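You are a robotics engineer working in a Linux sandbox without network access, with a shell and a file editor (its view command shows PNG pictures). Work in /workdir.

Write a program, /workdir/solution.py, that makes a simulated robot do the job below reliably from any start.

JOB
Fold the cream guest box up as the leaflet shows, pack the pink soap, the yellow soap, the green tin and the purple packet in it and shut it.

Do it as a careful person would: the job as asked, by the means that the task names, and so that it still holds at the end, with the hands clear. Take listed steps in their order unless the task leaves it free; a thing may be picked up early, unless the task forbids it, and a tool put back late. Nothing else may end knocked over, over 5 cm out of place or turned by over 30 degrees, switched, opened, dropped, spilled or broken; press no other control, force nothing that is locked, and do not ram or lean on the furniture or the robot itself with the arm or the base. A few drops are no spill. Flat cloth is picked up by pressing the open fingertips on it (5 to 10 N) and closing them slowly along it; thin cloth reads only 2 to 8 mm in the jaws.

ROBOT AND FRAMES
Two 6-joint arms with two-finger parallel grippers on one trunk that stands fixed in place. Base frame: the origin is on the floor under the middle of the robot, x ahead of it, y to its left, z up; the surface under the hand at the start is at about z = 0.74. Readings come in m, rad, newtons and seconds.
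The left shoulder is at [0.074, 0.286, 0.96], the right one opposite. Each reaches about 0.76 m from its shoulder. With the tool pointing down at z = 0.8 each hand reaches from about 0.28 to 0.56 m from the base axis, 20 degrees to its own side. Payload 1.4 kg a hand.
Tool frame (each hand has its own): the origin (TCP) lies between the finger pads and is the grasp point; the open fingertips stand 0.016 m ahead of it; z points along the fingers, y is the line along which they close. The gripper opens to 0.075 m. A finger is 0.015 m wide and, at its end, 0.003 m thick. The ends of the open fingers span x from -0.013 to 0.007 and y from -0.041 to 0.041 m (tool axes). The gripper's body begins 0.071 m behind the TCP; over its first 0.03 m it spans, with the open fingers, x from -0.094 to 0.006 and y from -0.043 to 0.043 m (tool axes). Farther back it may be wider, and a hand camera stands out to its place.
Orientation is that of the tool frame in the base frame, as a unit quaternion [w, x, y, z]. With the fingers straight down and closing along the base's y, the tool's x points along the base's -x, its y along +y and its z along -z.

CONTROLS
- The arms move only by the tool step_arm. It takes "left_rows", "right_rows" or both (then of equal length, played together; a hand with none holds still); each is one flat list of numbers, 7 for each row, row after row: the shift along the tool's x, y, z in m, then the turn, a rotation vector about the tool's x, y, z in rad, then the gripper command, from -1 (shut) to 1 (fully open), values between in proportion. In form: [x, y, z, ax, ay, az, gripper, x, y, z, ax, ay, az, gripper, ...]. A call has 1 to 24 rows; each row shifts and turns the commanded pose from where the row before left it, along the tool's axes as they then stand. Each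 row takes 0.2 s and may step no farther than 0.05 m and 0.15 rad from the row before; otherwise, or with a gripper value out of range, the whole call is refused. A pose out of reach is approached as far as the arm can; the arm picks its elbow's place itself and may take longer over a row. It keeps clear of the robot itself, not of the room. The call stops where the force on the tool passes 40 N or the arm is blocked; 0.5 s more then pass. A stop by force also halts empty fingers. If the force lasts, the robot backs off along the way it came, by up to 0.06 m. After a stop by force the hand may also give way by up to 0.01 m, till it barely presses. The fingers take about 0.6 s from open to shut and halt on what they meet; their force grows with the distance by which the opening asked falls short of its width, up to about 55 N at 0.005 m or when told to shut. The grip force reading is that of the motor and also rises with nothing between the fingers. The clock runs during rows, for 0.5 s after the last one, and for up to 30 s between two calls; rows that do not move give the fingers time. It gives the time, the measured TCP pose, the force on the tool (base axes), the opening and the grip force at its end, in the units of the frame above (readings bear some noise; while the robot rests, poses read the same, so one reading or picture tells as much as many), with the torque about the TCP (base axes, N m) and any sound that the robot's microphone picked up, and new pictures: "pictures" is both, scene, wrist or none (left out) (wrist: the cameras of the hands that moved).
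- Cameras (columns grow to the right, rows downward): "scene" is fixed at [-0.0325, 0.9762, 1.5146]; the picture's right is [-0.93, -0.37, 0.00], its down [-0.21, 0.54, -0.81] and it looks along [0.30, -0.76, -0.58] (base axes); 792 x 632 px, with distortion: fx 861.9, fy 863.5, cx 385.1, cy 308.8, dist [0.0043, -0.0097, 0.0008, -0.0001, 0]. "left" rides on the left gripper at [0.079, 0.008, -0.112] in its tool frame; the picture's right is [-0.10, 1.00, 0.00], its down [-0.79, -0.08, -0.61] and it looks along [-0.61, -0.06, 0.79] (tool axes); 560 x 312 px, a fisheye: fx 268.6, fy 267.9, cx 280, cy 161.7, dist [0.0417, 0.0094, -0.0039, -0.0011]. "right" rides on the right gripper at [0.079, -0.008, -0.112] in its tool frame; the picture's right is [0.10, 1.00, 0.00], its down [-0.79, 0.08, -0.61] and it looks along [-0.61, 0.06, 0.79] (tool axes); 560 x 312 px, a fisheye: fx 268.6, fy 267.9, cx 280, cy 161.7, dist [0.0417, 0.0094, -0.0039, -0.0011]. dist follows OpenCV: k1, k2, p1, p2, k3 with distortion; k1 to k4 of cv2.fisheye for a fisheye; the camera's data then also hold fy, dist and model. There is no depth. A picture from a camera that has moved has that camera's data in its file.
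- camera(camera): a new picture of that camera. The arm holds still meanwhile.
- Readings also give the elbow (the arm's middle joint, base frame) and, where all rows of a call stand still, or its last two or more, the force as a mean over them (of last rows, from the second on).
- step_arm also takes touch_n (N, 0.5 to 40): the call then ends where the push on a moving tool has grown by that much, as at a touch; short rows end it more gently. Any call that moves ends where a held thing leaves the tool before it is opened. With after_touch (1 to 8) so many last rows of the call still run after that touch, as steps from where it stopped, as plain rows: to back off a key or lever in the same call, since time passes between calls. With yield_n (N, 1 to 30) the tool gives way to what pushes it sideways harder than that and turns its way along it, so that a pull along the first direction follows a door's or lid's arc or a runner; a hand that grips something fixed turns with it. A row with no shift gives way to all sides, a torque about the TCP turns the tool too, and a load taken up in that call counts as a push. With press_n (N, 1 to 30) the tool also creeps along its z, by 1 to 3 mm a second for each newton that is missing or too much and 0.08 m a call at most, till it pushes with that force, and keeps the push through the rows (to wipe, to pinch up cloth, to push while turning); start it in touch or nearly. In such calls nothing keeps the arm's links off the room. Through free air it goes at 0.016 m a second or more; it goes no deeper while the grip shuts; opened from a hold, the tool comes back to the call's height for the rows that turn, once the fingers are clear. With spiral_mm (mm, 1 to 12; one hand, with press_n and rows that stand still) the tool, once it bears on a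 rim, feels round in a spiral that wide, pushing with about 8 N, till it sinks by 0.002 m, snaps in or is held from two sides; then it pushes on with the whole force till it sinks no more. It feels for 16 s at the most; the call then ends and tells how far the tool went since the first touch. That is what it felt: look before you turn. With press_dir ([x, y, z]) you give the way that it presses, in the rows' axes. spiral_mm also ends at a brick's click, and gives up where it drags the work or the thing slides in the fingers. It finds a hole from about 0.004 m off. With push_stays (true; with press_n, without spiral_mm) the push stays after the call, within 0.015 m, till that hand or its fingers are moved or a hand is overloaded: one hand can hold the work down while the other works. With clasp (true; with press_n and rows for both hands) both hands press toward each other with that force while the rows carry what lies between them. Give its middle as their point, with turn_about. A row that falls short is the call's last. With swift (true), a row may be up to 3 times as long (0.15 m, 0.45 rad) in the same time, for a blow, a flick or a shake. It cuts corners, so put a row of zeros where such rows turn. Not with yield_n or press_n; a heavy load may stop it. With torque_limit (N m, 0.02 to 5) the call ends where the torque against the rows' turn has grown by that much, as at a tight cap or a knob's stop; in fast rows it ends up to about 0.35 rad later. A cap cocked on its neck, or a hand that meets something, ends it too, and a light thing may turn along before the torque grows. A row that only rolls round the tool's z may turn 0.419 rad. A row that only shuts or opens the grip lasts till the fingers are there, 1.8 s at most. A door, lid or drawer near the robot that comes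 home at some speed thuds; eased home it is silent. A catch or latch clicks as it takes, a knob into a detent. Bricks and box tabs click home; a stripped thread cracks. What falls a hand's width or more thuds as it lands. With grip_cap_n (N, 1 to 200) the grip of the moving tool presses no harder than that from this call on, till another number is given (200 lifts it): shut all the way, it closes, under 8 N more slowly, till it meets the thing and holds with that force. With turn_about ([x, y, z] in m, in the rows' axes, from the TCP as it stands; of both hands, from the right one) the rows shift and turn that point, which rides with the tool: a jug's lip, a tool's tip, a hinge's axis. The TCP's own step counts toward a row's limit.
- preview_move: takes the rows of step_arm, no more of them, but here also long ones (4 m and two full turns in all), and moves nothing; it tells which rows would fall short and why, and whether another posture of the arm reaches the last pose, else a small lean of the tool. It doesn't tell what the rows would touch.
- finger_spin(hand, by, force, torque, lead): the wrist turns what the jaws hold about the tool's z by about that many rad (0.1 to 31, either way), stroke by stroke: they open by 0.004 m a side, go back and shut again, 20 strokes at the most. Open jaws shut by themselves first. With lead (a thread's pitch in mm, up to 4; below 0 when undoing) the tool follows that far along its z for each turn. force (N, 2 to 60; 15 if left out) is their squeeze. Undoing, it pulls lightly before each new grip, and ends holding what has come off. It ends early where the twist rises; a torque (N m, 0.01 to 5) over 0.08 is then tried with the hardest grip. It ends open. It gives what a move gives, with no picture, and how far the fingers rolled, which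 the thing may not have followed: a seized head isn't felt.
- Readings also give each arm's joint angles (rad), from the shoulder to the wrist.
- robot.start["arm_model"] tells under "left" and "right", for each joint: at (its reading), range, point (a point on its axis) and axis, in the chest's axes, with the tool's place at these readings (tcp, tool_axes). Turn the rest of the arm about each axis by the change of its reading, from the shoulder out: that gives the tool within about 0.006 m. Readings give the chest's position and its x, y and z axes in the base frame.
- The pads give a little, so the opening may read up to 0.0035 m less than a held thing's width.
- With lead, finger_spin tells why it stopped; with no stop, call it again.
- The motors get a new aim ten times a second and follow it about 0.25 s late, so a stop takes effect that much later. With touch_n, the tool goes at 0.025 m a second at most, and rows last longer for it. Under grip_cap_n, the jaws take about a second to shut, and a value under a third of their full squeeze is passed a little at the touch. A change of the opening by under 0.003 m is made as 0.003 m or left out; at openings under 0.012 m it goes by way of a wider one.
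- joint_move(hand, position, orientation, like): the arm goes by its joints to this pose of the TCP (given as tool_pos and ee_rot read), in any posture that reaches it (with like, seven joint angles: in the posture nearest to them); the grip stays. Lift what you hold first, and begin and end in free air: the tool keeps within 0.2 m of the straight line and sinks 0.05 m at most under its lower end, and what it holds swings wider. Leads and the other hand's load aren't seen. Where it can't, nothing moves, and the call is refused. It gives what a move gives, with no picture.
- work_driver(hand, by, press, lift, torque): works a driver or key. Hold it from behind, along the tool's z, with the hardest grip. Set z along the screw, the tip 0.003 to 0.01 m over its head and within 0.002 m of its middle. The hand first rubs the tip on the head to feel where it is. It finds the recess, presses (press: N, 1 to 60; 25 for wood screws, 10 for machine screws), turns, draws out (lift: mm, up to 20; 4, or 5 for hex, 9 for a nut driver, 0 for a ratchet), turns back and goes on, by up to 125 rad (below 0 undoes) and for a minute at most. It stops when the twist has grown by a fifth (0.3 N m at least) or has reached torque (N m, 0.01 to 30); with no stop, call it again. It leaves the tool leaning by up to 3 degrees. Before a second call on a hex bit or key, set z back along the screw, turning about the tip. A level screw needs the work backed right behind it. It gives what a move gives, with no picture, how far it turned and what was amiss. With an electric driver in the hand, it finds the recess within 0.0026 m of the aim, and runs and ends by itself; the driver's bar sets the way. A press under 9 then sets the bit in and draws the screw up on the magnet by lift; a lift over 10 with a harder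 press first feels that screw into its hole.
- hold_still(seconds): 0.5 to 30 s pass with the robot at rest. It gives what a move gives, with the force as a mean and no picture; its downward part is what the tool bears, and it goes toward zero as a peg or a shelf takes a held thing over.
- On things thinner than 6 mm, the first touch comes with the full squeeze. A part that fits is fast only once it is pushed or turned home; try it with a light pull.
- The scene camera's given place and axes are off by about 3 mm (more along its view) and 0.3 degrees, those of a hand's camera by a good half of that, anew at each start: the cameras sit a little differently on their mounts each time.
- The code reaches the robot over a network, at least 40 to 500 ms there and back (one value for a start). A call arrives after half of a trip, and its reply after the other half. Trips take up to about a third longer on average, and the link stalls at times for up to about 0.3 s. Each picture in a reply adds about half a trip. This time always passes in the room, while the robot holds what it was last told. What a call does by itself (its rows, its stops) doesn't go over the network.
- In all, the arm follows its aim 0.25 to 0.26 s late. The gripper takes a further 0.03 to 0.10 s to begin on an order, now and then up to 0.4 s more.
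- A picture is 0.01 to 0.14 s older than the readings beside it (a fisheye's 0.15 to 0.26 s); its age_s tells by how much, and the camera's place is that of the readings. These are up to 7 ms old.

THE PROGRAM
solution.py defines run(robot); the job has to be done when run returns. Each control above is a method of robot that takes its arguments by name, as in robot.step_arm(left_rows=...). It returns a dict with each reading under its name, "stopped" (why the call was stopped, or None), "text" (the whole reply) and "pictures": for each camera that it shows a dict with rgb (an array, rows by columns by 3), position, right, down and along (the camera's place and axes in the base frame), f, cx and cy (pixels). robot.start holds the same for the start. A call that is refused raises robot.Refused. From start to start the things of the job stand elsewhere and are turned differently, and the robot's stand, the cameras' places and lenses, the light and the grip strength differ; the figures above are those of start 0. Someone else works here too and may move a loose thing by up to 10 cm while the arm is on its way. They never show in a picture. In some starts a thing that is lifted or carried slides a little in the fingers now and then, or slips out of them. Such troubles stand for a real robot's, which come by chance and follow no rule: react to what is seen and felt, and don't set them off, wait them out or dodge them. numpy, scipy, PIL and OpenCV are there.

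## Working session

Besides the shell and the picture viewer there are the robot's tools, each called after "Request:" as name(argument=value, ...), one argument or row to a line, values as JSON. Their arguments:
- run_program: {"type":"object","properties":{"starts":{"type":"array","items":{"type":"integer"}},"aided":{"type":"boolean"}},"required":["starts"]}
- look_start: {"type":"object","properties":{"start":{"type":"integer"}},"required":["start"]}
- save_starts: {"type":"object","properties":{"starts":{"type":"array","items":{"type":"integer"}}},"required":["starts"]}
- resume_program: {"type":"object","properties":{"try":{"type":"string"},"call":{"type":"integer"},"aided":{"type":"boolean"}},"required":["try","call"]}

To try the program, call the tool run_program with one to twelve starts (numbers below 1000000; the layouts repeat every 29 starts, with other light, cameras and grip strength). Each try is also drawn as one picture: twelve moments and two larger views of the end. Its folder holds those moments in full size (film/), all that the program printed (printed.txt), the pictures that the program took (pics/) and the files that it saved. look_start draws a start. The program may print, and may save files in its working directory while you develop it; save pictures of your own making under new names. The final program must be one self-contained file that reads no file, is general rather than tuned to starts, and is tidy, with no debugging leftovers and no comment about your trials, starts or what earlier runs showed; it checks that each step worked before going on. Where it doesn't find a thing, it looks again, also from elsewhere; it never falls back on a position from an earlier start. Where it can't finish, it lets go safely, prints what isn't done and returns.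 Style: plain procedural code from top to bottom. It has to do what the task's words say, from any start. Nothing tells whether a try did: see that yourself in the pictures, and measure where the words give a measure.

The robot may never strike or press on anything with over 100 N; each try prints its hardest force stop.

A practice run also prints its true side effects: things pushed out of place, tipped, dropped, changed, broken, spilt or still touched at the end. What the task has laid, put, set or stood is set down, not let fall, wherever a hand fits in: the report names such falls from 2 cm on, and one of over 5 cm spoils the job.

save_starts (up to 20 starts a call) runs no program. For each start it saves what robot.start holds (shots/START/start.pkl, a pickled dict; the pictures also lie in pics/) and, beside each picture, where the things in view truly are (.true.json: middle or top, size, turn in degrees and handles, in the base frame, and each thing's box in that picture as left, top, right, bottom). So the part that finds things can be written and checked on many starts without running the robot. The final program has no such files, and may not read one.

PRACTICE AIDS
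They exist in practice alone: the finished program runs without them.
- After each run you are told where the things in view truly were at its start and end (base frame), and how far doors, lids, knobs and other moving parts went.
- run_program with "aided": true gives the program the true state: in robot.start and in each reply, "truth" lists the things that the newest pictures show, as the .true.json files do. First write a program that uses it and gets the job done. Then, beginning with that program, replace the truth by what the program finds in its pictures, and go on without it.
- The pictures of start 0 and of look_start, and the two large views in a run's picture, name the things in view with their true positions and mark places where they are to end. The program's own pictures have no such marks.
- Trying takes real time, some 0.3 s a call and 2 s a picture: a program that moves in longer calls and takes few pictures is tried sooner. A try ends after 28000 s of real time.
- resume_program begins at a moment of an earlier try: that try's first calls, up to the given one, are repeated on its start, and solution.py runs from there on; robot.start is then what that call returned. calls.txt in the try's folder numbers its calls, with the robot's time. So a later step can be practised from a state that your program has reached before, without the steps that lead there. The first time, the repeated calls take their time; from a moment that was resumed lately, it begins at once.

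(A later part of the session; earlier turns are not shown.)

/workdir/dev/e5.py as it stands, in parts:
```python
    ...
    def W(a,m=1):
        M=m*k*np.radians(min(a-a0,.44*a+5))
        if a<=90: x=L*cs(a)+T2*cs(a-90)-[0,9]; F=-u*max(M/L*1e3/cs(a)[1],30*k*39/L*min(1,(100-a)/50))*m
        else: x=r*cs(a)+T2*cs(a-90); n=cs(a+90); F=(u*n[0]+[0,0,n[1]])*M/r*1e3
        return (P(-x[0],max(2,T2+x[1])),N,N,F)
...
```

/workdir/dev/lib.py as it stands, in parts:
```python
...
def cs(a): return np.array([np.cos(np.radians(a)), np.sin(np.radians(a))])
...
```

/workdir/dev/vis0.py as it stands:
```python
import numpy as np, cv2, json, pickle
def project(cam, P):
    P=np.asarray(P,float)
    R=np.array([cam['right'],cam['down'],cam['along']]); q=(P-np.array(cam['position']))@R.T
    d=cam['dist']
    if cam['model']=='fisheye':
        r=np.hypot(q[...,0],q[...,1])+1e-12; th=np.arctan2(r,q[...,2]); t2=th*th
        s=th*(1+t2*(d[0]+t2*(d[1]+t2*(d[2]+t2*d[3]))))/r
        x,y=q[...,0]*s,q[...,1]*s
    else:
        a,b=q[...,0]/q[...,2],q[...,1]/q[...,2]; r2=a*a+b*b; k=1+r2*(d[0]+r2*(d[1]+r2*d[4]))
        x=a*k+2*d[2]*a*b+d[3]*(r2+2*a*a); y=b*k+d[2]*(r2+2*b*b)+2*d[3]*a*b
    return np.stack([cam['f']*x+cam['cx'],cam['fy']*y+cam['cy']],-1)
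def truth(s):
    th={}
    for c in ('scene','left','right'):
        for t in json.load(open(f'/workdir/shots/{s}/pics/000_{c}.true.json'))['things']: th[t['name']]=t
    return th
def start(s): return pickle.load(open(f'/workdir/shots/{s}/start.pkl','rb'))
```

```bash
cd /workdir && cat dev/lib.py && cat dev/e5.py && cat dev/dry.py
```

```text
import numpy as np, cv2, time, pickle
from scipy.spatial.transform import Rotation as Rot
np.set_printoptions(precision=1, suppress=True, linewidth=200)
S = {}
HANDS = ('left', 'right')
def quat(q): return Rot.from_quat([q[1], q[2], q[3], q[0]]).as_matrix()
def rv(v): return Rot.from_rotvec(v).as_matrix()
def rz(d): return rv([0, 0, np.radians(d)])
def ry(d): return rv([0, np.radians(d), 0])
def rx(d): return rv([np.radians(d), 0, 0])
DOWN = np.diag([-1., 1, -1])
TIP = np.array([0.002, 0, 0.016])
def log(*a):
    with open('log.txt', 'a') as f: print(*a, file=f)
JN = [0, 1, 3, 4, 5, 6]
def skew(a): return np.array([[0, -a[2], a[1]], [a[2], 0, -a[0]], [-a[1], a[0], 0]])
def load_arms(st):
    arms = {}
    c = np.array(st['chest position']); A = np.array(st['chest axes']).T
    for h, m in st['arm_model'].items():
        ax = np.array(m['axis'])[JN] @ A.T; ax /= np.linalg.norm(ax, axis=1)[:, None]
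        K = np.array([skew(a) for a in ax])
        arms[h] = dict(at=np.array(m['at'])[JN], rng=np.array(m['range'])[JN], pt=np.array(m['point'])[JN] @ A.T + c, ax=ax, K=K, K2=K @ K,
                       tcp=A @ np.array(m['tcp']) + c, R=Rot.from_matrix(A @ np.array(m['tool_axes']).T).as_matrix())
    return arms
def fk(arm, q):
    R = np.eye(3); t = np.zeros(3); pts = []; axs = []
    d = q - arm['at']
    E = np.eye(3) + np.sin(d)[:, None, None] * arm['K'] + (1 - np.cos(d))[:, None, None] * arm['K2']
    for i in range(6):
        p = R @ arm['pt'][i] + t
        pts.append(p); axs.append(R @ arm['ax'][i])
        R = R @ E[i]; t = p - R @ arm['pt'][i]
    return R @ arm['tcp'] + t, R @ arm['R'], np.array(pts), np.array(axs)
def ik(arm, p, R, q):
    q = np.array(q, float)
    for it in range(60):
        p1, R1, pts, axs = fk(arm, q)
        e = np.r_[p - p1, 0.2 * Rot.from_matrix(R @ R1.T).as_rotvec()]
        if np.linalg.norm(e) < 2e-5: break
        J = np.vstack([np.cross(axs, p1 - pts).T, 0.2 * axs.T])
        dq = np.linalg.solve(J.T @ J + 1e-5 * np.eye(6), J.T @ e)
        q = q + dq * min(1, 0.4 / np.abs(dq).max())
    margin = min((q - arm['rng'][:, 0]).min(), (arm['rng'][:, 1] - q).min())
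    return q, (margin if np.linalg.norm(e) < 1e-3 else -9)
Q0 = np.array([0, 0.5, 1.3, 1.0, 1.57, 0])
CAL = {0.377: dict(left=[-4.4, 1.4, 5.5, -50.3, 0.5, 44.3, -10.2, -1.1, 0.5, 2.2, -18.0], right=[-2.2, -0.9, 8.0, -95.9, -2.7, -24.8, -20.1, -0.1, 2.1, -12.5, -20.5]),
       0.41: dict(left=[6.7, -5.7, 7.0, -75.3, 37.1, -1.9, -15.5, -4.3, 1.1, 6.6, -11.4], right=[9.6, -12.6, 4.8, 7.9, 28.3, 12.8, 4.8, -0.6, -1.7, -8.6, -10.3]),
       0.461: dict(left=[-11.6, -9.2, 5.5, -7.3, -36.6, -11.3, -0.3, 0.2, -2.1, 6.6, -8.9], right=[5.5, -8.4, 4.5, 30.5, 28.7, -42.3, 9.1, 2.9, -1.9, -6.1, -12.9]),
       0.403: dict(left=[-8.5, 0.9, 7.2, -22.8, -8.3, -13.4, -3.5, -4.0, -0.1, 8.4, -18.5], right=[0.9, -3.6, 5.0, -5.2, -17.0, -2.1, 2.9, -4.2, -2.1, -8.5, -16.6])}
FLEX = np.array([0, .74, .74, 5, 5, 0]) / 1e3; PLAY = np.array([1.5, .6, .5, .3, 0, 0]) / 1e3
def sag(arm, q):
    p, R, pts, axs = fk(arm, q)
    cm = np.array([(pts[1] + pts[2]) / 2, (pts[2] + pts[3]) / 2, pts[3], pts[4], pts[5] + R[:, 2] * 0.03]); w = 9.81 * np.array([1.47, 0.98, 0.47, 0.4, 0.7])
    lever = np.array([w[max(j - 1, 0):] @ (cm[max(j - 1, 0):] - pts[j]) for j in range(6)])
    return FLEX * (lever[:, 0] * axs[:, 1] - lever[:, 1] * axs[:, 0])
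def true_arm(arm, y):
    Rb = rv([y[9], y[10], 0]); o = arm['pt'][0]; ax = arm['ax'] @ Rb.T; K = np.array([skew(a) for a in ax])
    return dict(arm, at=arm['at'] - y[:6], pt=(arm['pt'] - o) @ Rb.T + o + y[6:9], ax=ax, K=K, K2=K @ K, tcp=Rb @ (arm['tcp'] - o) + o + y[6:9], R=Rb @ arm['R'])
KP = np.array([80, 80, 80, 10, 10, 10.]); LAG = np.array([2.2, 6.5, 5, 3.5, 4, 4.5]) / 1e3
def read_q(h):
    r = S['r']; return ik(S['arm'][h], np.array(r[h + '_tool_pos']), quat(r[h + '_ee_rot']), np.array(r[h + '_joint angles'])[JN])[0]
def init(robot):
    key = [t for t in robot.start['truth'] if t['name'] == 'cream guest box'][0]['centre'][0]; key = globals().get('KEY', key); S['key'] = key
    S['robot'] = robot; S['r'] = robot.start; S['arm'] = load_arms(robot.start)
    S['cmd'] = {h: (np.array(S['r'][h + '_tool_pos']), quat(S['r'][h + '_ee_rot'])) for h in HANDS}
    S['gap'] = {h: S['r'][h + '_gripper_width'] * 1e3 for h in HANDS}
    S['true'] = {h: true_arm(S['arm'][h], np.array(CAL[key][h]) / 1e3) for h in HANDS}
    S['off'] = {h: sag(S['arm'][h], read_q(h)) for h in HANDS}
    S['q'] = {h: read_q(h) + S['off'][h] for h in HANDS}
    S['F'] = {h: np.zeros(3) for h in HANDS}; S['s'] = {h: np.zeros(6) for h in HANDS}; S['trace'] = []
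    S['side'] = {h: 0 for h in HANDS}; S['shut'] = {h: False for h in HANDS}; S['T'] = {}; note(robot.start); frame()
def note(r):
    for t in r.get('truth', []): S['T'][t['name'].replace('cream guest box ', '')] = t
def frame():
    b = S['T']['cream guest box']; S['c'] = np.array(b['centre'][:2] + [0.74]); S['B'] = rz(b['yaw'])
def ref(h, gap): return TIP + [0, S['side'][h] * gap / 2e3, 0]
def tobox(h, q, gap):
    p, R = fk(S['true'][h], q)[:2]; return S['B'].T @ (p + R @ ref(h, gap) - S['c']) * 1e3, S['B'].T @ R
def aim(h): return tobox(h, S['q'][h], S['gap'][h])
def tip(h): return tobox(h, read_q(h) + S['off'][h], S['r'][h + '_gripper_width'] * 1e3)
def att(yaw, lean=0, toward=0):
    """yaw: heading of the finger's wide side; the body leans by lean toward that heading"""
    return rz(toward) @ ry(lean) @ rz(yaw - toward) @ DOWN
def go(speed=36, turn=7.5, pics=None, cap=None, **paths):
    """paths: hand=[(p, R, gap), ...] in the box frame; None keeps a value"""
    K = max(len(v) for v in paths.values()); cur = {h: (*aim(h), S['gap'][h], S['F'][h]) for h in paths}; rows = {h: [] for h in paths}; S['plan'] = {h: [] for h in paths}
    for k in range(K):
        nxt = {}
        for h, v in paths.items():
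            w = (tuple(v[min(k, len(v) - 1)]) + (None, None, None))[:4]
            nxt[h] = tuple(c if x is None else np.array(x, float) for c, x in zip(cur[h], w))
        W = {h: Rot.from_matrix(cur[h][1].T @ nxt[h][1]).as_rotvec() for h in paths}
        n = int(np.ceil(max(max(np.linalg.norm(nxt[h][0] - cur[h][0]) / speed, np.degrees(np.linalg.norm(W[h])) / turn, np.linalg.norm((nxt[h][3] - cur[h][3]) @ cur[h][1] / [2.5, 2.5, 6]), 1) for h in paths)))
        for h in paths:
            worst = 9
            for i in range(1, n + 1):
                s = i / n; S['gap'][h] = float(cur[h][2] * (1 - s) + nxt[h][2] * s); t = ref(h, S['gap'][h]); R = S['B'] @ cur[h][1] @ rv(W[h] * s); p = S['c'] + S['B'] @ (cur[h][0] * (1 - s) + nxt[h][0] * s) / 1e3 - R @ t
                q, m = ik(S['true'][h], p, R, S['q'][h]); S['s'][h] = np.clip(S['s'][h] + (q - S['q'][h]) / 0.004, -1, 1); S['q'][h] = q; S['plan'][h].append(q)
                S['F'][h] = cur[h][3] * (1 - s) + nxt[h][3] * s; _, _, pts, axs = fk(S['true'][h], q)
                tau = np.cross(axs, p + R @ t - pts) @ (S['B'] @ S['F'][h]); S['off'][h] = sag(S['arm'][h], q) - FLEX * tau - PLAY * S['s'][h]
                qc = q - S['off'][h] + tau / KP + LAG * S['s'][h]; rg = S['arm'][h]['rng']
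                worst = min(worst, m if m == -9 else min((qc - rg[:, 0]).min(), (rg[:, 1] - qc).min()))
                pc, Rc = fk(S['arm'][h], qc)[:2]; p0, R0 = S['cmd'][h]
                rows[h].append([*(R0.T @ (pc - p0)), *Rot.from_matrix(R0.T @ Rc).as_rotvec(), -1 if S['shut'][h] else np.clip(S['gap'][h] / 37.5 - 1, -1, 1)])
                S['cmd'][h] = (pc, Rc)
            if worst < 0.0:
                S['lim'] = S.get('lim', 0) + 1
                if S['lim'] < 4 or type(S['robot']).__name__ == 'Fake': log('LIMIT', h, nxt[h][0], round(worst, 2), np.degrees(qc).round())
                elif worst < -0.2: raise RuntimeError('limit')
        cur = nxt
    N = len(rows[h])
    for i in range(0, N, 24):
        kw = {h + '_rows': [float(x) for r in rows[h][i:i + 24] for x in r] for h in paths}
        if pics and i + 24 >= N: kw['pictures'] = pics
        if cap: kw['grip_cap_n'] = cap
        S['r'] = S['robot'].step_arm(**kw); note(S['r'])
        for g in paths: S['trace'].append(dict(h=g, qc=ik(S['arm'][g], *S['cmd'][g], S['q'][g])[0], qd=S['q'][g] - S['off'][g], q=read_q(g), s=S['s'][g], F=S['F'][g], W=np.r_[S['r'][g + '_wrist_force'], S['r'][g + '_ft_torque']], t=S['r']['time_s']))
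        extra = [l for l in S['r']['text'].split('\n') if not l.startswith(('time_s', 'left_', 'right_', 'chest', 'stops so')) and 'joints allow' not in l]
        if extra or S['r']['stopped']: log('   !!', extra)
        if S['r']['stopped'] or 'out of reach' in S['r']['text']:
            for g in paths:
                S['cmd'][g] = (np.array(S['r'][g + '_tool_pos']), quat(S['r'][g + '_ee_rot'])); S['q'][g] = read_q(g) + S['off'][g]; S['F'][g] = np.zeros(3)
            S['stops'] = S.get('stops', 0) + 1
            if S['stops'] > 5: raise RuntimeError('stopped')
            return False
    return True
def run(robot):
    init(robot)
    try: main(robot)
    except RuntimeError as e: log('ERR', e)
N = None
def look(*cams):
    for c in cams: note(S['robot'].camera(camera=c))
SHORT = {'left side': 'LS', 'right side': 'RS', 'left front ear': 'lfe', 'right front ear': 'rfe', 'left back ear': 'lbe', 'right back ear': 'rbe', 'front wall': 'FW', 'wall top': 'WT', 'inner wall': 'IW', 'back wall': 'BW', 'lid': 'LID', 'left lid wing': 'lw', 'right lid wing': 'rw', 'lid flap': 'fl'}
def show(tag, *hs):
    r = S['r']; b = S['T']['cream guest box']; d = S['B'].T @ (b['centre'] - S['c']) * 1e3
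    log(f"{r['time_s']:.0f} {tag}", *[h[0] + ':' + ','.join(f'{x:.1f}' for x in tip(h)[0]) + ' F' + ','.join(f'{x:.0f}' for x in S['B'].T @ r[h + '_wrist_force']) + (f" g{r[h + '_gripper_width'] * 1e3:.1f}/{r[h + '_gripper_force']:.0f}" if r[h + '_gripper_width'] > .001 else '') for h in hs], *(['box', d.round().astype(int), b['yaw'], b['tilt']] if abs(d).max() > 2.1 or abs(rz(b['yaw']) - S['B']).max() > .02 else []),
        ' '.join(f"{v}={S['T'][k]['now']:.0f}" for k, v in SHORT.items() if k in S['T'] and abs(S['T'][k]['now']) > 0.5))
def _line(a, b, r, n): return [[*p, r] for p in np.linspace(a, b, n)]
def hand_balls(gap):
    b = _line([-44, 0, -165], [-44, 0, -110], 33, 3) + _line([-10, 0, -112], [70, 0, -112], 7, 6) + [[82, 0, -116, 17]]
    for y in (-25, 0, 25): b += _line([-78, y, -80], [-10, y, -80], 19, 4)
    for s in (-1, 1):
        for z, x0, t in ((13, -3, 3), (7, -9, 4), (0, -17, 5.5), (-10, -28, 7.5), (-20, -40, 11.5), (-32, -55, 17), (-52, -94, 23)):
            b += _line([x0 + t / 2, s * (gap + t) / 2, z], [6 - t / 2, s * (gap + t) / 2, z], t / 2, 5)
    return np.array(b) / 1e3
def balls(arm, q, gap):
    p, R, pts, axs = fk(arm, q); hb = hand_balls(gap)
    f = pts[3] - pts[2]; f /= np.linalg.norm(f); up = np.cross(f, axs[2]); w = p + R @ [-0.044, 0, -0.165]; o = pts[4] - w; o /= np.linalg.norm(o)
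    b = _line(pts[1] * .3 + pts[2] * .7, pts[2], .045, 2) + _line(pts[2] + .058 * up + .015 * f, pts[3], .036, 8) + _line(pts[3] + .035 * o, w + .06 * o, .036, 3)
    return np.vstack([b, np.c_[hb[:, :3] @ R.T + p, hb[:, 3]]])
def apart(a, b): return (np.linalg.norm(a[:, None, :3] - b[None, :, :3], axis=2) - a[:, None, 3] - b[None, :, 3]).min()
def shelf(a): return (np.linalg.norm(np.maximum(abs(a[:, :3] - [0.04, 0, 0.83]) - [0.12, 0.43, 0.03], 0), axis=1) - a[:, 3])[2:].min()
def cs(a): return np.array([np.cos(np.radians(a)), np.sin(np.radians(a))])
def ang(n): return S['T'][n]['now']
def det(tag, h='left'):
    r = S['r']; p, R = tip(h); g = r[h + '_gripper_width'] * 1e3; o = p - R[:, 1] * S['side'][h] * g; F = S['B'].T @ r[h + '_wrist_force']
    M = S['B'].T @ r[h + '_ft_torque'] - np.cross(R @ ref(h, g), F); b = S['T']['cream guest box']; d = S['B'].T @ (b['centre'] - S['c']) * 1e3
    f = lambda v, n=1: ','.join(f'{x:.{n}f}' for x in v)
    log(f"{r['time_s']:.0f} {tag} ref={f(p)} oth={f(o)} g={g:.1f}/{r[h + '_gripper_force']:.0f} F={f(F, 0)} M={f(M)} box={f(d[:2], 0)}", ' '.join(f"{v}={S['T'][k]['now']:.1f}" for k, v in SHORT.items() if k in S['T'] and abs(S['T'][k]['now']) > 0.5))
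def fake(x,y,yaw):
    if type(S['robot']).__name__=='Fake': S['T']['cream guest box'].update(centre=[x,y,.741],yaw=yaw)
T2=1.35
def flapfns(h,o,out,yaw):
    u=np.r_[cs(out),0]; S['side'][h]=-np.sign(att(yaw)[:,1]@u)
    return lambda d,z=2.7:np.r_[o,z]-d*u
def up(h,z=60):
    p=aim(h)[0]; go(**{h:[([p[0],p[1],max(z,p[2])],N,N,[0,0,0])]})
def most(h,p,yaw,out,sg,top):
    q=ik(S['true'][h],S['c']+S['B']@p/1e3,S['B']@att(yaw),Q0+[0,0,0,0,0,np.radians(yaw)*.7])[0]; best=0
    for l in range(0,top+1,2):
        R=S['B']@att(yaw,sg*l,out); q,m=ik(S['true'][h],S['c']+S['B']@p/1e3-R@ref(h,30),R,q)
        if m<.06 or shelf(balls(S['true'][h],q,30))<.012: break
        best=l
    return best
def pinch(h,name,o,out,yaw,L,press=26,d=4.5):
    frame(); P=flapfns(h,o,out,yaw); G=lambda w,**k:go(**{h:w},**k); g=L+d; lean=most(h,P(d),yaw,out,-1,34)
    R=lambda g,l=0:att(yaw,np.degrees(2.3/g)-l,out); B=np.r_[-1.2*cs(out),0]
    G([(P(d+5,55),R(g+10),g+10),(P(d+5,11),)])
    G([(P(d+5),),(N,N,N,[0,0,-4]),(N,),(P(d+2),R(g+4),g+4),(P(d),R(g),g,B+[0,0,-4]),(N,),(N,),(N,N,N,B+[0,0,-press]),(N,)],speed=4); f0=S['r'][h+'_gripper_force']
    ok=G([(N,N,g-4),(N,),(N,)]); det(f'tight {f0:.0f}',h)
    if ok and G([(N,R(g,lean+3),N,B+[0,0,-24])],turn=4):
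        det(f'lift {lean}',h); G([(N,R(g,lean-17))])
    G([(N,N,g+8),(N,),(N,N,N,[0,0,0]),(P(d,30),)])
def turn_up(h,name,o,out,yaw,L,a0):
    frame(); P=flapfns(h,o,out,yaw); S['side'][h]*=-1; G=lambda w,**k:go(**{h:w},**k); l0=most(h,P(-L-14,25),yaw,out,1,36); l1=most(h,P(15,25),yaw,out,-1,30); t=np.tan(np.radians(l0))
    e=L*cs(a0)+T2*cs(a0-90)+[0,T2]; Q=lambda c,z:P(-(e[0]+(z-e[1])*t+c),z); r=L-(e[1]-2)/cs(l0)[0]
    G([(Q(7,e[1]+14),att(yaw,l0,out),36 if l0<20 else 26),(Q(7,10),)]); G([(Q(7,5),),(Q(-2,2),),(N,)],speed=5); det(f'under {l0}',h)
    W=lambda a,g=0,f=0:(P(-r*cs(a)[0],T2+r*cs(a)[1]),att(yaw,90-a,out),g,[0,0,-f]); k=L-r; w=[]
    for g in (15,8,0):
        a=max(a0,np.degrees(np.arctan2(k,g))-l0); x=L*cs(a)-k*cs(90-l0); w.append((P(-x[0],T2+x[1]),N,g))
    G(w+[(N,)]*3); det('grip',h)
    if S['r'][h+'_gripper_width']<.0005 and ang(name)<40: G([(N,N,30)]); return
    G([W(a,0,a/150) for a in np.linspace(90-l0,90+l1,9)[1:]]+[(N,)]); det('rolled',h)
    G([W(a) for a in (90+l1-18,80,68)]+[(N,N,20),(N,),(P(-r*cs(68)[0]-10-12,58),)])
def pin(h,p,R,f=20):
    frame(); S['side'][h]=0; go(**{h:[([*p,70],R,0),([*p,12],)]}); go(**{h:[([*p,2.7],),(N,N,N,[0,0,-3]),(N,N,N,[0,0,-f])]},speed=5); show('pin',h)
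def unpin(h):
    p=aim(h)[0]; go(**{h:[(N,N,N,[0,0,0]),([p[0],p[1],70],)]})
def swing(h,name,o,out,yaw,L,k,a0,top):
    frame(); P=flapfns(h,o,out,yaw); S['side'][h]*=-1; G=lambda w,**k:go(**{h:w},**k); r=L-9; u=np.r_[cs(out),0]
    def W(a,m=1):
        M=m*k*np.radians(min(a-a0,.44*a+5))
        if a<=90: x=L*cs(a)+T2*cs(a-90)-[0,9]; F=-u*max(M/L*1e3/cs(a)[1],30*k*39/L*min(1,(100-a)/50))*m
        else: x=r*cs(a)+T2*cs(a-90); n=cs(a+90); F=(u*n[0]+[0,0,n[1]])*M/r*1e3
        return (P(-x[0],max(2,T2+x[1])),N,N,F)
    e=L*cs(a0)[0]+6; z=W(a0)[0][2]
    G([(P(-e,z+35),att(yaw,5,out),48),(P(-e,z+8),)]); G([(P(-e,z),),W(a0,0),W(a0),(N,)],speed=5); det('push',h)
    G([W(a) for a in np.linspace(a0,90,9)[1:]]+[(N,)]); det('90',h)
    G([W(a) for a in np.linspace(90,top,8)[1:]]+[(N,)]); det(f'top {W(top)[0]} {W(top)[3]}',h)
    G([W(a,m) for a,m in zip(np.linspace(top,90,4)[1:],(.67,.33,0))]+[(P(-14,r),),(P(-14,55),)]); show('swung')
def crease(h,name,o,out,yaw,L,a0,g1,lean=30):
    frame(); P=flapfns(h,o,out,yaw); G=lambda w,**k:go(**{h:w},**k); d=min(L+10,69-L*cs(a0)[0])
    G([(P(d,55),att(yaw,0,out),75),(P(d,10),)]); G([(P(d),),(N,N,N,[0,0,-3]),(N,N,N,[0,0,-25])],speed=4)
    G([(N,att(yaw,-3,out),d+5),(P(d-2),att(yaw,-20,out),d-8),(P(d-3),att(yaw,-lean,out),d-16)]+[(P(d-3-4*s),N,(d-16)*(1-s)+g1*s) for s in (.25,.5,.75,1,1)]); det(f'crease {a0:.0f} d{d:.0f}',h)
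    G([(N,att(yaw,-20,out),50),(N,),(N,att(yaw,-3,out),70),(P(d-10),N,N,[0,0,0]),(P(d-10,55),)])
def fold(h,name,o,out,yaw,L,want,g1):
    for i in range(5):
        a=ang(name)
        if a>want: break
        if a<9: pinch(h,name,o,out,yaw,L); up(h,35)
        elif a<45: turn_up(h,name,o,out,yaw,L,a)
        else: crease(h,name,o,out,yaw,L,a,g1)
    else: raise RuntimeError('fold')
    up(h); show('folded')
def carry(sg,x,y,yaw,h='left'):
    frame(); S['side'][h]=0; l=min(30,90-ang('left side' if sg<0 else 'right side')); R=att(-90,l,90-90*sg); p=np.array([sg*(86.5+14*np.tan(np.radians(l))),0,15])
    go(**{h:[(p-45*R[:,2],R,24),(p,),(N,N,0),(N,),(N,),(N,)]},cap=15)
    c0,B0=S['c'],S['B']; y0=np.degrees(np.arctan2(B0[1,0],B0[0,0])); t=B0.T@(np.array([x,y,.74])-c0)*1e3
    go(**{h:[(t*s+rz((yaw-y0)*s)@p+[0,0,3*(s<1)],rz((yaw-y0)*s)@R) for s in (0,.25,.5,.75,.99,1)]+[(N,N,24),(N,),(N,)]},speed=20,cap=200); up(h); fake(x,y,yaw); log('carried',S['T']['cream guest box']['centre'],S['T']['cream guest box']['yaw']); frame()
def ear(sx,sy,al=98,h='left',top=148):
    frame(); H=np.array([86.5*sx,63*sy]); M=np.array([-sx,sy]); A=H+M*(57 if sy<0 else 52)*cs(al)[::-1]; yaw=90*sy
    S['side'][h]=np.sign(att(yaw)[0,1]*-sx); o=-5-38*cs(min(90,ang('left side' if sx<0 else 'right side')))[0]
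    def at(b,z=2.7,F=N):
        v=H+M*b-A; out=np.degrees(np.arctan2(v[1],v[0])); n=np.linalg.norm(v); l=np.degrees(np.arctan2(12,n))
        return ([*A,z],att(out+90*sx*sy,-l,out),np.hypot(n,12),F)
    go(**{h:[at([o,15],55),at([o,15],12)]}); go(**{h:[at([o,15]),(N,N,N,[0,0,-3]),(N,N,N,[0,0,-15])]},speed=4)
    B=lambda e:22*cs(e)[::-1]+T2*cs(e-90)[::-1]+7*(e>al)*cs(al)[::-1]
    go(**{h:[at([0,18])]+[at(B(e)) for e in (20,40,60,80,95,110,125,140,top)]+[(N,)]}); det('ear',h)
    go(**{h:[at(B(e)) for e in (130,105,65)]+[(N,N,N,[0,0,0]),at(B(65),55)]}); show('ear')
def main(robot):
    fold('left','left side',[-86.5,0],180,-90,39.3,80,13); carry(-1,.375,.15,0)
    fold('left','right side',[86.5,0],0,-90,39.3,80,13)
    ear(1,-1); ear(-1,-1); go(left=[([0,0,70],att(0))]); ear(-1,1,135); ear(1,1,50); look('scene')
import sys,os; sys.path.insert(0,'/workdir/dev')
from vis0 import start,truth,project
exec(open('/workdir/solution.py').read())
class Fake:
    dry=1
    def __init__(s,n):
        s.start=start(n) if isinstance(n,int) else pickle.load(open(n,'rb'))
        if 'truth' not in s.start: s.start['truth']=list(truth(n).values())
        s.r=dict(s.start); s.r['text']=''; s.arm=load_arms(s.start); s.n=0
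        s.q={h:np.array(s.r[h+'_joint angles'])[JN] for h in HANDS}; s.c={h:(np.array(s.r[h+'_tool_pos']),quat(s.r[h+'_ee_rot'])) for h in HANDS}; s.g={h:s.r[h+'_gripper_width']*1e3 for h in HANDS}
    def step_arm(s,**kw):
        rows={h:np.reshape(kw[h+'_rows'],(-1,7)) for h in HANDS if h+'_rows' in kw}; n=len(list(rows.values())[0]); s.n+=1; m=np.ones(5)
        qe={h:ik(s.arm[h],*S['cmd'][h],S['q'][h])[0] for h in HANDS}
        for i in range(n):
            for h in rows:
                r=rows[h][i]; p,R=s.c[h]; s.c[h]=(p+R@r[:3],R@rv(r[3:6])); s.q[h]=ik(s.arm[h],*s.c[h],s.q[h])[0]; s.g[h]=(r[6]+1)*37.5
                if np.linalg.norm(r[:3])>.05 or np.linalg.norm(r[3:6])>.15: print('REFUSED',s.n,h,r)
            a,b=[balls(S['true'][h],S['plan'][h].pop(0) if h in rows else S['q'][h],s.g[h]) for h in HANDS]
            m=np.minimum(m,[apart(a,b),shelf(a),shelf(b)]+[(c[:,2]-c[:,3])[c[:,3]>.011].min()-.74 for c in (a,b)])
        if m.min()<0.008: print('call',s.n,'arms,shelfL,shelfR,tableL,tableR',m*1e3,[aim(h)[0] for h in HANDS])
        for h in HANDS:
            pp,RR=fk(s.arm[h],S['q'][h]-S['off'][h])[:2]; x=Rot.from_matrix(RR).as_quat(); s.r[h+'_tool_pos']=pp; s.r[h+'_ee_rot']=np.roll(x,1); s.r[h+'_joint angles']=np.insert(s.q[h],2,0); s.r[h+'_gripper_width']=s.g[h]/1e3
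        s.r['time_s']+=n*.2+.8; return dict(s.r)
    def hold_still(s,**k): return dict(s.r)
    def camera(s,camera):
        if camera=='scene': print('q',[np.degrees(s.q[h]).round() for h in HANDS],'apart',round(1e3*apart(*[balls(s.arm[h],s.q[h],s.g[h]) for h in HANDS])))
        return {}
def log(*a):
    if a[0]=='LIMIT': print(*a)
if __name__=='__main__':
    SEQ=iter([0,15,58,95]*20); ang=lambda n:86 if sys._getframe(1).f_code.co_name!="fold" else next(SEQ)
    os.chdir('/tmp'); f=Fake(int(sys.argv[1]) if sys.argv[1].isdigit() else '/workdir/'+sys.argv[1]); run(f); print('calls',f.n,'time',round(f.r['time_s']))
```

View /workdir/start0/pics/000_scene.png

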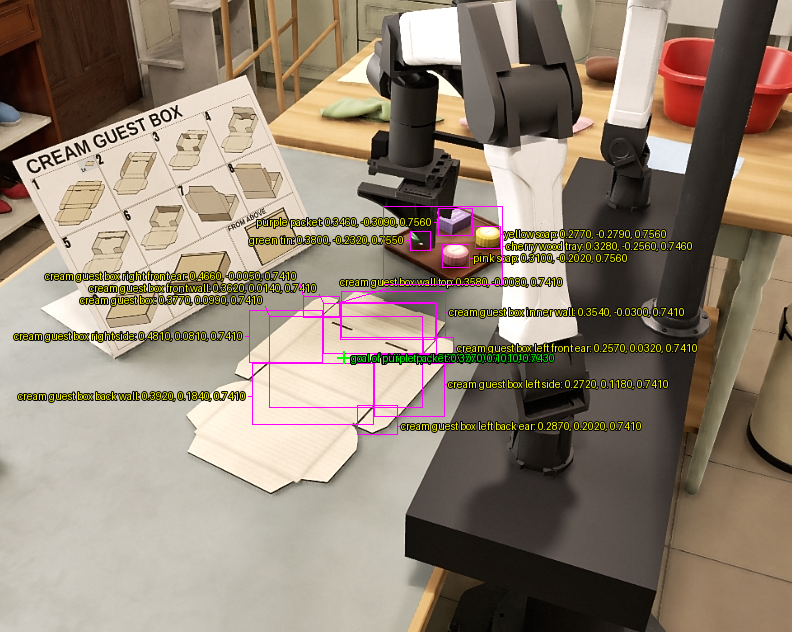

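```bash
cd /workdir && ls v && cat dev/fitcal.py && cat dev/ana2.py && cat dev/lg.sh dev/mont.py dev/vis0.py
```

```text
a.jpg
a.png
all0.jpg
all1.jpg
blank.png
cal.pkl
leaf.png
ref.npy
import sys; sys.path.insert(0,'/workdir/dev')
from vis0 import *
exec(open('/workdir/dev/base.py').read()); exec(open('/workdir/dev/kin.py').read())
from scipy.ndimage import map_coordinates
HALF=[(0,-151),(30.5,-151),(32,-154),(64,-154),(65.5,-151),(81,-151),(84.5,-112.4),(84.5,-107),(88,-107),(89.5,-107),(89.5,-115),(114,-115),(124,-96),(124,-64.5),(126,-64.5),(126,64.5),(124,64.5),(124,90),(114.5,109),(89.5,109),(83.3,109),(83.3,112),(94,116),(102,124),(113.3,144),(113.3,210.5),(83.3,222),(83.3,229.5),(76.5,229.5),(66.5,259),(0,259)]
POLY=np.array(HALF+[(-x,y) for x,y in HALF[-2:0:-1]])/1e3
def samples(POLY,step=0.004):
    P=[];N=[];I=[]
    for i in range(len(POLY)):
        a,b=POLY[i],POLY[(i+1)%len(POLY)]; L=np.linalg.norm(b-a)
        if L<0.009: continue
        t=(b-a)/L
        for s in np.linspace(0.003,L-0.003,max(2,int(L/step))):
            P.append(a+t*s);N.append([t[1],-t[0]]);I.append(i)
    return np.array(P),np.array(N),np.array(I)
PS,NS,IS=samples(POLY)
def moved(cam,x):
    R=rv(x[3:]); c=dict(cam); c['position']=cam['position']+x[:3]
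    for k in ('right','down','along'): c[k]=R@cam[k]
    return c
def fit(cam,c,yaw,dbg=None):
    Rb=rz(yaw); P=np.c_[PS,0*PS[:,0]]@Rb.T+[c[0],c[1],0.7427]; N=np.c_[NS,0*PS[:,0]]@Rb.T
    g=cv2.GaussianBlur(cam['rgb'][...,:2].astype(np.float32).mean(2),(0,0),0.6)
    dark=cv2.dilate(cv2.morphologyEx((g<55).astype(np.uint8),cv2.MORPH_OPEN,np.ones((5,5))),np.ones((9,9)))
    gb=cv2.GaussianBlur(g,(0,0),1.5)
    def px(c_):
        u=project(c_,P); n=project(c_,P+N*0.001)-u; t=project(c_,P+np.cross([0,0,1],N)*0.001)-u
        m=np.c_[t[:,1],-t[:,0]]; m/=np.linalg.norm(m,axis=1)[:,None]; sc=(m*n).sum(1); m*=np.sign(sc)[:,None]; return u,m,abs(sc)
    at=lambda im,u:map_coordinates(im,[u[...,1],u[...,0]],order=1,mode='nearest')
    best=(-1,0)
    for a in np.radians(np.arange(-6,7,2)):
        c1=moved(cam,np.r_[0,0,0,cam['along']*a]); u,m,_=px(c1); u=u[::3];m=m[::3]
        d=np.stack(np.meshgrid(np.arange(-36,37,2),np.arange(-36,37,2)),-1).reshape(-1,1,2)
        sc=(np.clip(at(gb,u+d-3*m)-at(gb,u+d+3*m),-10,20)*(at(dark,u+d)==0)).sum(1); i=sc.argmax()
        if sc[i]>best[0]: best=(sc[i],moved(c1,np.r_[0,0,0,(-c1['down']*d[i,0,0]+c1['right']*d[i,0,1])/cam['f']]))
    c1=best[1]
    for rad in (10,8,6,4,3,3,3,2.5,2.5,2.5):
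        u,m,scale=px(c1); s=np.arange(-rad-1,rad+1.01,0.25)
        pr=at(g,u[:,None]+s[None,:,None]*m[:,None]); gr=pr[:,:-6]-pr[:,6:]; gr=cv2.GaussianBlur(gr,(9,1),1.5); k=gr.argmax(1); kk=np.clip(k,1,gr.shape[1]-2); ii=np.arange(len(k)); a_,b_,c_=gr[ii,kk-1],gr[ii,kk],gr[ii,kk+1]; off=s[3:-3][k]+0.25*np.clip(0.5*(a_-c_)/(a_-2*b_+c_-1e-9),-.5,.5)
        ok=(gr.max(1)>6)&(k>0)&(k<gr.shape[1]-1)&(at(dark,u)==0)&(u[:,0]>4)&(u[:,0]<555)&(u[:,1]>4)&(u[:,1]<307)
        J=np.stack([((project(moved(c1,e*1e-5),P)-u)*m).sum(1)/1e-5 for e in np.eye(6)],1); x=np.zeros(6)
        for _ in range(8):
            r=off-J@x; w=ok/(1+(r/(rad*0.2))**2); H=J.T@(J*w[:,None]); x=np.linalg.solve(H+np.diag([1e4]*3+[100]*3),J.T@(w*off))
        c1=moved(c1,x)
    if dbg is not None:
        im=cv2.resize(cam['rgb'][...,::-1],None,fx=2,fy=2)
        for p in project(cam,P): cv2.circle(im,tuple((p*2+.5).astype(int)),1,(255,0,0),-1)
        for p,o in zip(project(c1,P),w): cv2.circle(im,tuple((p*2+.5).astype(int)),1,(0,255,0) if o>.3 else (0,0,255),-1)
        dbg.append(im)
    facing=((c1['position']-P)*N).sum(1)>0
    return c1,(w>0.3).sum(),np.median(abs(r[ok])),H,(r/scale,w>0.1,facing)
if __name__=='__main__':
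    out=[];dbg=[];RES=[]
    for s in (0,6,26,7):
        st,data=pickle.load(open(f'runs/004_start{s}/cal.pkl','rb')); arms=load_arms(st)
        b=[t for t in st['truth'] if t['name']=='cream guest box'][0]
        for i,(h,cmd,r) in enumerate(data):
            cam=r['pictures'][h]; c1,n,res,H,rr=fit(cam,b['centre'],b['yaw'],dbg if i==3 else None); RES.append(rr)
            A=np.array([cam[k] for k in ('right','down','along')]).T;B=np.array([c1[k] for k in ('right','down','along')]).T
            D=B@np.linalg.inv(A); p=np.array(r[h+'_tool_pos']);R=quat(r[h+'_ee_rot']); pt=c1['position']+D@(p-cam['position'])
            q=np.array(r[h+'_joint angles'])[JN]; pf,Rf,_,_=fk(arms[h],q); qt,_=ik(arms[h],pt,D@R,q)
            if 0: print(s,h,n,round(res,2),'dp',np.round((pt-p)*1e3,1),'dr',np.round(np.degrees(Rot.from_matrix(D).as_rotvec()),1),'fk',np.round(np.linalg.norm(pf-p)*1e3,1),'dq',np.round(np.degrees(qt-q),1))
            out.append(dict(s=s,h=h,n=n,res=res,p=p,R=R,pt=pt,Rt=D@R,q=q,cmd=cmd,arm=arms[h],H=H,cp=cam['position'],cpt=c1['position'],F=r[h+'_wrist_force'],T=r[h+'_ft_torque'],c=b['centre']))
    pickle.dump(out,open('v/cal.pkl','wb'))
    cv2.imwrite('v/a.jpg',cv2.resize(np.vstack([np.hstack(dbg[:2]),np.hstack(dbg[2:])]),None,fx=.7,fy=.7))
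    r=np.array([x[0] for x in RES]);w=np.array([x[1] for x in RES]);f=np.array([x[2] for x in RES])
    for i in np.unique(IS):
        if i<len(HALF)-1:
            m=(IS==i)|(IS==len(POLY)-1-i); print(HALF[i],HALF[i+1],[round(float(np.median(r[:,m][(w&ff)[:,m]])),2) for ff in (f,~f)])
import sys; sys.path.insert(0,'dev')
from ana import *
np.set_printoptions(precision=2)
D=[d for d in D if d['n']>110 and d['res']<0.3]
for d in D: d['f']=feats(d); d['qm']=ik(d['arm'],d['p'],d['R'],d['q'])[0]
G=np.array([0,.74,.74,5,5,0])/1e3; K=-np.array([1.5,.6,.5,.3,0,0])/1e3
def err(d,y):
    f=d['f']; p,R=fk(d['arm'],d['qm']+y[:6]+(G+y[18:24])*f['tau']+(K+y[24:30])*np.tanh(f['dq']/0.002)+y[30:36]*(d['qm']-Q0))[:2]; p=p+R@y[6:9]; R=R@rv(y[9:12]); o=d['arm']['pt'][0]; Rb=rv(y[15:18]); p=Rb@(p-o)+o+y[12:15]; R=Rb@R
    return np.r_[d['pt']-p,Rot.from_matrix(d['Rt']@R.T).as_rotvec()]
W=1/np.array([.001]*3+[.003]*3); z=1e-6
base=np.r_[[.05]*6,[.0015]*3,[.003]*3,[.02]*3,[.03,.03,z],[z]*18]
def mod(i,v): b=base.copy(); b[i]=v; return b
for name,pr in (('base',base),('Tt',mod(slice(6,9),.02)),('Tr',mod(slice(9,12),.05)),('G',mod(slice(18,24),[z,.001,.001,.01,.01,z])),('K',mod(slice(24,30),.002)),('Q',mod(slice(30,36),.02))):
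  out=[]
  for s in (0,6,26,7):
    for h in ('left','right'):
        dd=[d for d in D if d['s']==s and d['h']==h]; y=np.zeros(36)
        for it in range(3):
            e=np.array([err(d,y) for d in dd]); A=np.stack([(e-np.array([err(d,y+v*1e-6) for d in dd]))/1e-6 if p>z else 0*e for v,p in zip(np.eye(36),pr)],-1); t=e+A@y
            w=W*(1 if it==0 else 1/np.sqrt(1+((e*W)**2).mean(1)/2))[...,None] if it else W*np.ones((len(dd),1))
            def sol(m):
                a=(A*w[...,None])[m].reshape(-1,36); return np.linalg.solve(a.T@a+np.diag(1/pr**2),a.T@(t*w)[m].ravel())
            y=sol(np.ones(len(dd),bool))
        out+=[t[i]-A[i]@sol(np.arange(len(dd))!=i) for i in range(len(dd))]
        if name=='base': print(s,h,np.round(y[:17]*1e3,1).tolist())
        if name in('G','K'): print('   ',np.round(y[18:30]*1e3,1)[pr[18:30]>z].tolist(),end='')
  print(name,np.median(np.abs(out),0)*1.48*[1e3,1e3,1e3,57.3,57.3,57.3])
for d in runs/$1*; do echo $d; sed -E 's/ oth=[^ ]*//; s/ M=[^ ]*//' $d/log.txt | cut -c1-${3:-150} | tail -n ${2:-30}; done
import sys,cv2,numpy as np
# mont.py cols width files[:x0,y0,x1,y1]...
cols=int(sys.argv[1]); w=int(sys.argv[2]); ims=[]
for f in sys.argv[3:]:
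    f,*c=f.split(':'); im=cv2.imread(f)
    if c: x0,y0,x1,y1=map(int,c[0].split(',')); im=im[y0:y1,x0:x1]
    ims.append(cv2.resize(im,(w,int(im.shape[0]*w/im.shape[1])),interpolation=cv2.INTER_AREA if im.shape[1]>w else cv2.INTER_CUBIC))
h=max(i.shape[0] for i in ims); ims=[np.pad(i,((0,h-i.shape[0]),(0,0),(0,0))) for i in ims]
while len(ims)%cols: ims.append(0*ims[0])
cv2.imwrite('/workdir/v/a.jpg',np.vstack([np.hstack(ims[i:i+cols]) for i in range(0,len(ims),cols)]))
import numpy as np, cv2, json, pickle
def project(cam, P):
    P=np.asarray(P,float)
    R=np.array([cam['right'],cam['down'],cam['along']]); q=(P-np.array(cam['position']))@R.T
    d=cam['dist']
    if cam['model']=='fisheye':
        r=np.hypot(q[...,0],q[...,1])+1e-12; th=np.arctan2(r,q[...,2]); t2=th*th
        s=th*(1+t2*(d[0]+t2*(d[1]+t2*(d[2]+t2*d[3]))))/r
        x,y=q[...,0]*s,q[...,1]*s
    else:
        a,b=q[...,0]/q[...,2],q[...,1]/q[...,2]; r2=a*a+b*b; k=1+r2*(d[0]+r2*(d[1]+r2*d[4]))
        x=a*k+2*d[2]*a*b+d[3]*(r2+2*a*a); y=b*k+d[2]*(r2+2*b*b)+2*d[3]*a*b
    return np.stack([cam['f']*x+cam['cx'],cam['fy']*y+cam['cy']],-1)
def truth(s):
    th={}
    for c in ('scene','left','right'):
        for t in json.load(open(f'/workdir/shots/{s}/pics/000_{c}.true.json'))['things']: th[t['name']]=t
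    return th
def start(s): return pickle.load(open(f'/workdir/shots/{s}/start.pkl','rb'))
```

```bash
cd /workdir && python3 - <<'E'
s=open('dev/e5.py').read()
s=s.replace("G([W(a) for a in (90+l1-18,80,68)]+[(N,N,20),(N,),(P(-r*cs(68)[0]-10-12,58),)])","G([W(a) for a in (90+l1*.6,90+l1*.3,90)]+[(P(-27,r),N,36),(N,),(P(-27,58),)])")
open('dev/e5.py','w').write(s)
s=open('dev/lib.py').read()
s=s.replace("q = q + dq * min(1, 0.4 / np.abs(dq).max())","q = q + dq * min(1, 0.4 / np.abs(dq).max()); q[2] = max(q[2], -0.1)")
open('dev/lib.py','w').write(s)
E
cat dev/lib.py dev/e5.py > solution.py; for n in 0 7; do timeout 100 python3 dev/dry.py $n | tail; done
```

```text
q [array([ -5.,  29., 113.,  25.,  68.,  35.]), array([-0.,  4., 96., 80., 90., -1.])] apart 477
calls 54 time 130
q [array([ -5.,  28., 114.,  23.,  68.,  38.]), array([14., 11., 99., 70., 90., 14.])] apart 388
calls 54 time 132
```

Request:
run_program(
  starts=[0,7],
  aided=true,
)

```text
start 0: the program ran to its end; ended at 62 s after 24 calls; force stops 0; side effects: none; picture: runs/035_start0/film.png
truly, at the start (base frame, m): cream guest box middle [0.377, 0.099, 0.741], turned -10.0 degrees; pink soap middle [0.31, -0.202, 0.756], turned -114.0 degrees; cream guest box inside top [0.377, 0.101, 0.743], turned -10.0 degrees; yellow soap middle [0.277, -0.279, 0.756], turned -114.0 degrees; green tin middle [0.38, -0.232, 0.755], turned -114.0 degrees; purple packet middle [0.346, -0.309, 0.756], turned -114.0 degrees; cream guest box left front ear middle [0.257, 0.032, 0.741], turned to -0.0 degrees (shut 90.0, open 0.0); cream guest box left side middle [0.272, 0.118, 0.741], turned to 0.0 degrees (shut 90.0, open 0.0); cream guest box front wall middle [0.362, 0.014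, 0.741], turned to -0.0 degrees (shut 90.0, open 0.0); cream guest box wall top middle [0.358, -0.008, 0.741], turned to -0.0 degrees (shut 90.0, open 0.0); cream guest box inner wall middle [0.354, -0.03, 0.741], turned to 0.0 degrees (shut 90.0, open 0.0); cherry wood tray middle [0.328, -0.256, 0.746], turned -114.0 degrees; cream guest box left back ear middle [0.287, 0.202, 0.741], turned to 0.0 degrees (shut 90.0, open 0.0); cream guest box back wall middle [0.392, 0.184, 0.741], turned to -0.0 degrees (shut 90.0, open 0.0); cream guest box right front ear middle [0.466, -0.005, 0.741], turned to -0.0 degrees (shut 90.0, open 0.0); cream guest box right side middle [0.481, 0.081, 0.741], turned to 0.0 degrees (shut 90.0, open 0.0)
truly, at the end (base frame, m): cream guest box middle [0.385, 0.095, 0.742], turned -10.0 degrees; pink soap middle [0.31, -0.202, 0.756], turned -114.0 degrees; cream guest box inside top [0.386, 0.097, 0.743], turned -10.0 degrees; yellow soap middle [0.277, -0.279, 0.756], turned -114.0 degrees; green tin middle [0.38, -0.232, 0.755], turned -114.0 degrees; purple packet middle [0.346, -0.309, 0.756], turned -114.0 degrees; cream guest box left side middle [0.297, 0.111, 0.761], turned to 81.6 degrees (shut 90.0, open 0.0); cream guest box left front ear middle [0.282, 0.025, 0.761], turned to -1.4 degrees (shut 90.0, open 0.0); cream guest box left back ear middle [0.312, 0.195, 0.761], turned to -1.4 degrees (shut 90.0, open 0.0); cream guest box front wall middle [0.37, 0.01, 0.742], turned to 0.1 degrees (shut 90.0, open 0.0); cream guest box back wall middle [0.401, 0.18, 0.742], turned to 0.0 degrees (shut 90.0, open 0.0); cream guest box wall top middle [0.366, -0.013, 0.742], turned to -0.0 degrees (shut 90.0, open 0.0); cream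 guest box inner wall middle [0.362, -0.035, 0.742], turned to -0.0 degrees (shut 90.0, open 0.0); cream guest box left lid wing middle [0.32, 0.279, 0.742], turned to 0.0 degrees (shut 90.0, open 0.0); cream guest box right side middle [0.49, 0.076, 0.742], turned to 1.0 degrees (shut 90.0, open 0.0); cream guest box lid middle [0.415, 0.26, 0.742], turned to -0.0 degrees (shut 90.0, open 0.0)
truly, parts that move: cream guest box left front ear turns from 90 (shut) to 0 (open) degrees: -0 at the start, -16.9 to 0.9 on the way, -1.4 at the end; cream guest box left side turns from 90 (shut) to 0 (open) degrees: 0 at the start, 0 to 142.1 on the way, 81.6 at the end; cream guest box front wall turns from 90 (shut) to 0 (open) degrees: -0 at the start, -0 to 0.1 on the way, 0.1 at the end; cream guest box wall top turns from 90 (shut) to 0 (open) degrees: -0 at the start, -0 to -0 on the way, -0 at the end; cream guest box inner wall turns from 90 (shut) to 0 (open) degrees: 0 at the start, 0 to 0 on the way, -0 at the end; cream guest box left back ear turns from 90 (shut) to 0 (open) degrees: 0 at the start, -16.9 to 0.9 on the way, -1.4 at the end; cream guest box back wall turns from 90 (shut) to 0 (open) degrees: -0 at the start, -0 to 0.2 on the way, 0 at the end; cream guest box right front ear turns from 90 (shut) to 0 (open) degrees: -0 at the start, -0 to -0 on the way, -0 at the end

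start 7: the program ran to its end; ended at 57 s after 24 calls; force stops 0; side effects: none; picture: runs/035_start7/film.png
truly, at the start (base frame, m): cream guest box middle [0.403, 0.089, 0.741], turned 25.0 degrees; pink soap middle [0.398, -0.178, 0.756], turned -123.0 degrees; cream guest box inside top [0.403, 0.091, 0.743], turned 25.0 degrees; yellow soap middle [0.352, -0.249, 0.756], turned -123.0 degrees; green tin middle [0.462, -0.219, 0.755], turned -123.0 degrees; purple packet middle [0.416, -0.29, 0.756], turned -123.0 degrees; cream guest box left side middle [0.307, 0.045, 0.741], turned to 0.0 degrees (shut 90.0, open 0.0); cream guest box left back ear middle [0.272, 0.123, 0.741], turned to 0.0 degrees (shut 90.0, open 0.0); cherry wood tray middle [0.407, -0.234, 0.746], turned -123.0 degrees; cream guest box back wall middle [0.368, 0.168, 0.741], turned to -0.0 degrees (shut 90.0, open 0.0); cream guest box left front ear middle [0.344, -0.034, 0.741], turned to -0.0 degrees (shut 90.0, open 0.0); cream guest box front wall middle [0.439, 0.011, 0.741], turned to -0.0 degrees (shut 90.0, open 0.0); cream guest box wall top middle [0.449, -0.01, 0.741], turned to -0.0 degrees (shut 90.0, open 0.0); cream guest box left lid wing middle [0.245, 0.203, 0.741], turned to 0.0 degrees (shut 90.0, open 0.0); cream guest box inner wall middle [0.458, -0.03, 0.741], turned to 0.0 degrees (shut 90.0, open 0.0); cream guest box lid middle [0.334, 0.241, 0.741], turned to 0.0 degrees (shut 90.0, open 0.0)
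truly, at the end (base frame, m): cream guest box middle [0.415, 0.091, 0.742], turned 25.0 degrees; pink soap middle [0.398, -0.178, 0.756], turned -123.0 degrees; cream guest box inside top [0.414, 0.093, 0.743], turned 25.0 degrees; yellow soap middle [0.352, -0.249, 0.756], turned -123.0 degrees; green tin middle [0.462, -0.219, 0.755], turned -123.0 degrees; purple packet middle [0.416, -0.29, 0.756], turned -123.0 degrees; cream guest box left side middle [0.334, 0.054, 0.761], turned to 82.5 degrees (shut 90.0, open 0.0); cream guest box left front ear middle [0.37, -0.026, 0.761], turned to -4.4 degrees (shut 90.0, open 0.0); cream guest box left back ear middle [0.297, 0.13, 0.76], turned to -4.4 degrees (shut 90.0, open 0.0); cream guest box front wall middle [0.452, 0.013, 0.742], turned to 0.1 degrees (shut 90.0, open 0.0); cream guest box back wall middle [0.378, 0.17, 0.742], turned to 0.0 degrees (shut 90.0, open 0.0); cream guest box wall top middle [0.461, -0.007, 0.742], turned to -0.0 degrees (shut 90.0, open 0.0); cream guest box inner wall middle [0.471, -0.028, 0.742], turned to -0.0 degrees (shut 90.0, open 0.0); cream guest box left lid wing middle [0.256, 0.204, 0.742], turned to 0.0 degrees (shut 90.0, open 0.0); cream guest box right side middle [0.511, 0.137, 0.742], turned to 1.1 degrees (shut 90.0, open 0.0); cream guest box lid middle [0.344, 0.243, 0.742], turned to -0.0 degrees (shut 90.0, open 0.0)
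truly, parts that move: cream guest box left side turns from 90 (shut) to 0 (open) degrees: 0 at the start, 0 to 144.5 on the way, 82.5 at the end; cream guest box left back ear turns from 90 (shut) to 0 (open) degrees: 0 at the start, -21.5 to 0.4 on the way, -4.4 at the end; cream guest box back wall turns from 90 (shut) to 0 (open) degrees: -0 at the start, -0.2 to 0.1 on the way, 0 at the end; cream guest box left front ear turns from 90 (shut) to 0 (open) degrees: -0 at the start, -21.4 to 0.4 on the way, -4.4 at the end; cream guest box front wall turns from 90 (shut) to 0 (open) degrees: -0 at the start, -0 to 0.1 on the way, 0.1 at the end; cream guest box wall top turns from 90 (shut) to 0 (open) degrees: -0 at the start, -0 to -0 on the way, -0 at the end; cream guest box left lid wing turns from 90 (shut) to 0 (open) degrees: 0 at the start, 0 to 0 on the way, 0 at the end; cream guest box inner wall turns from 90 (shut) to 0 (open) degrees: 0 at the start, 0 to 0 on the way, -0 at the end
```

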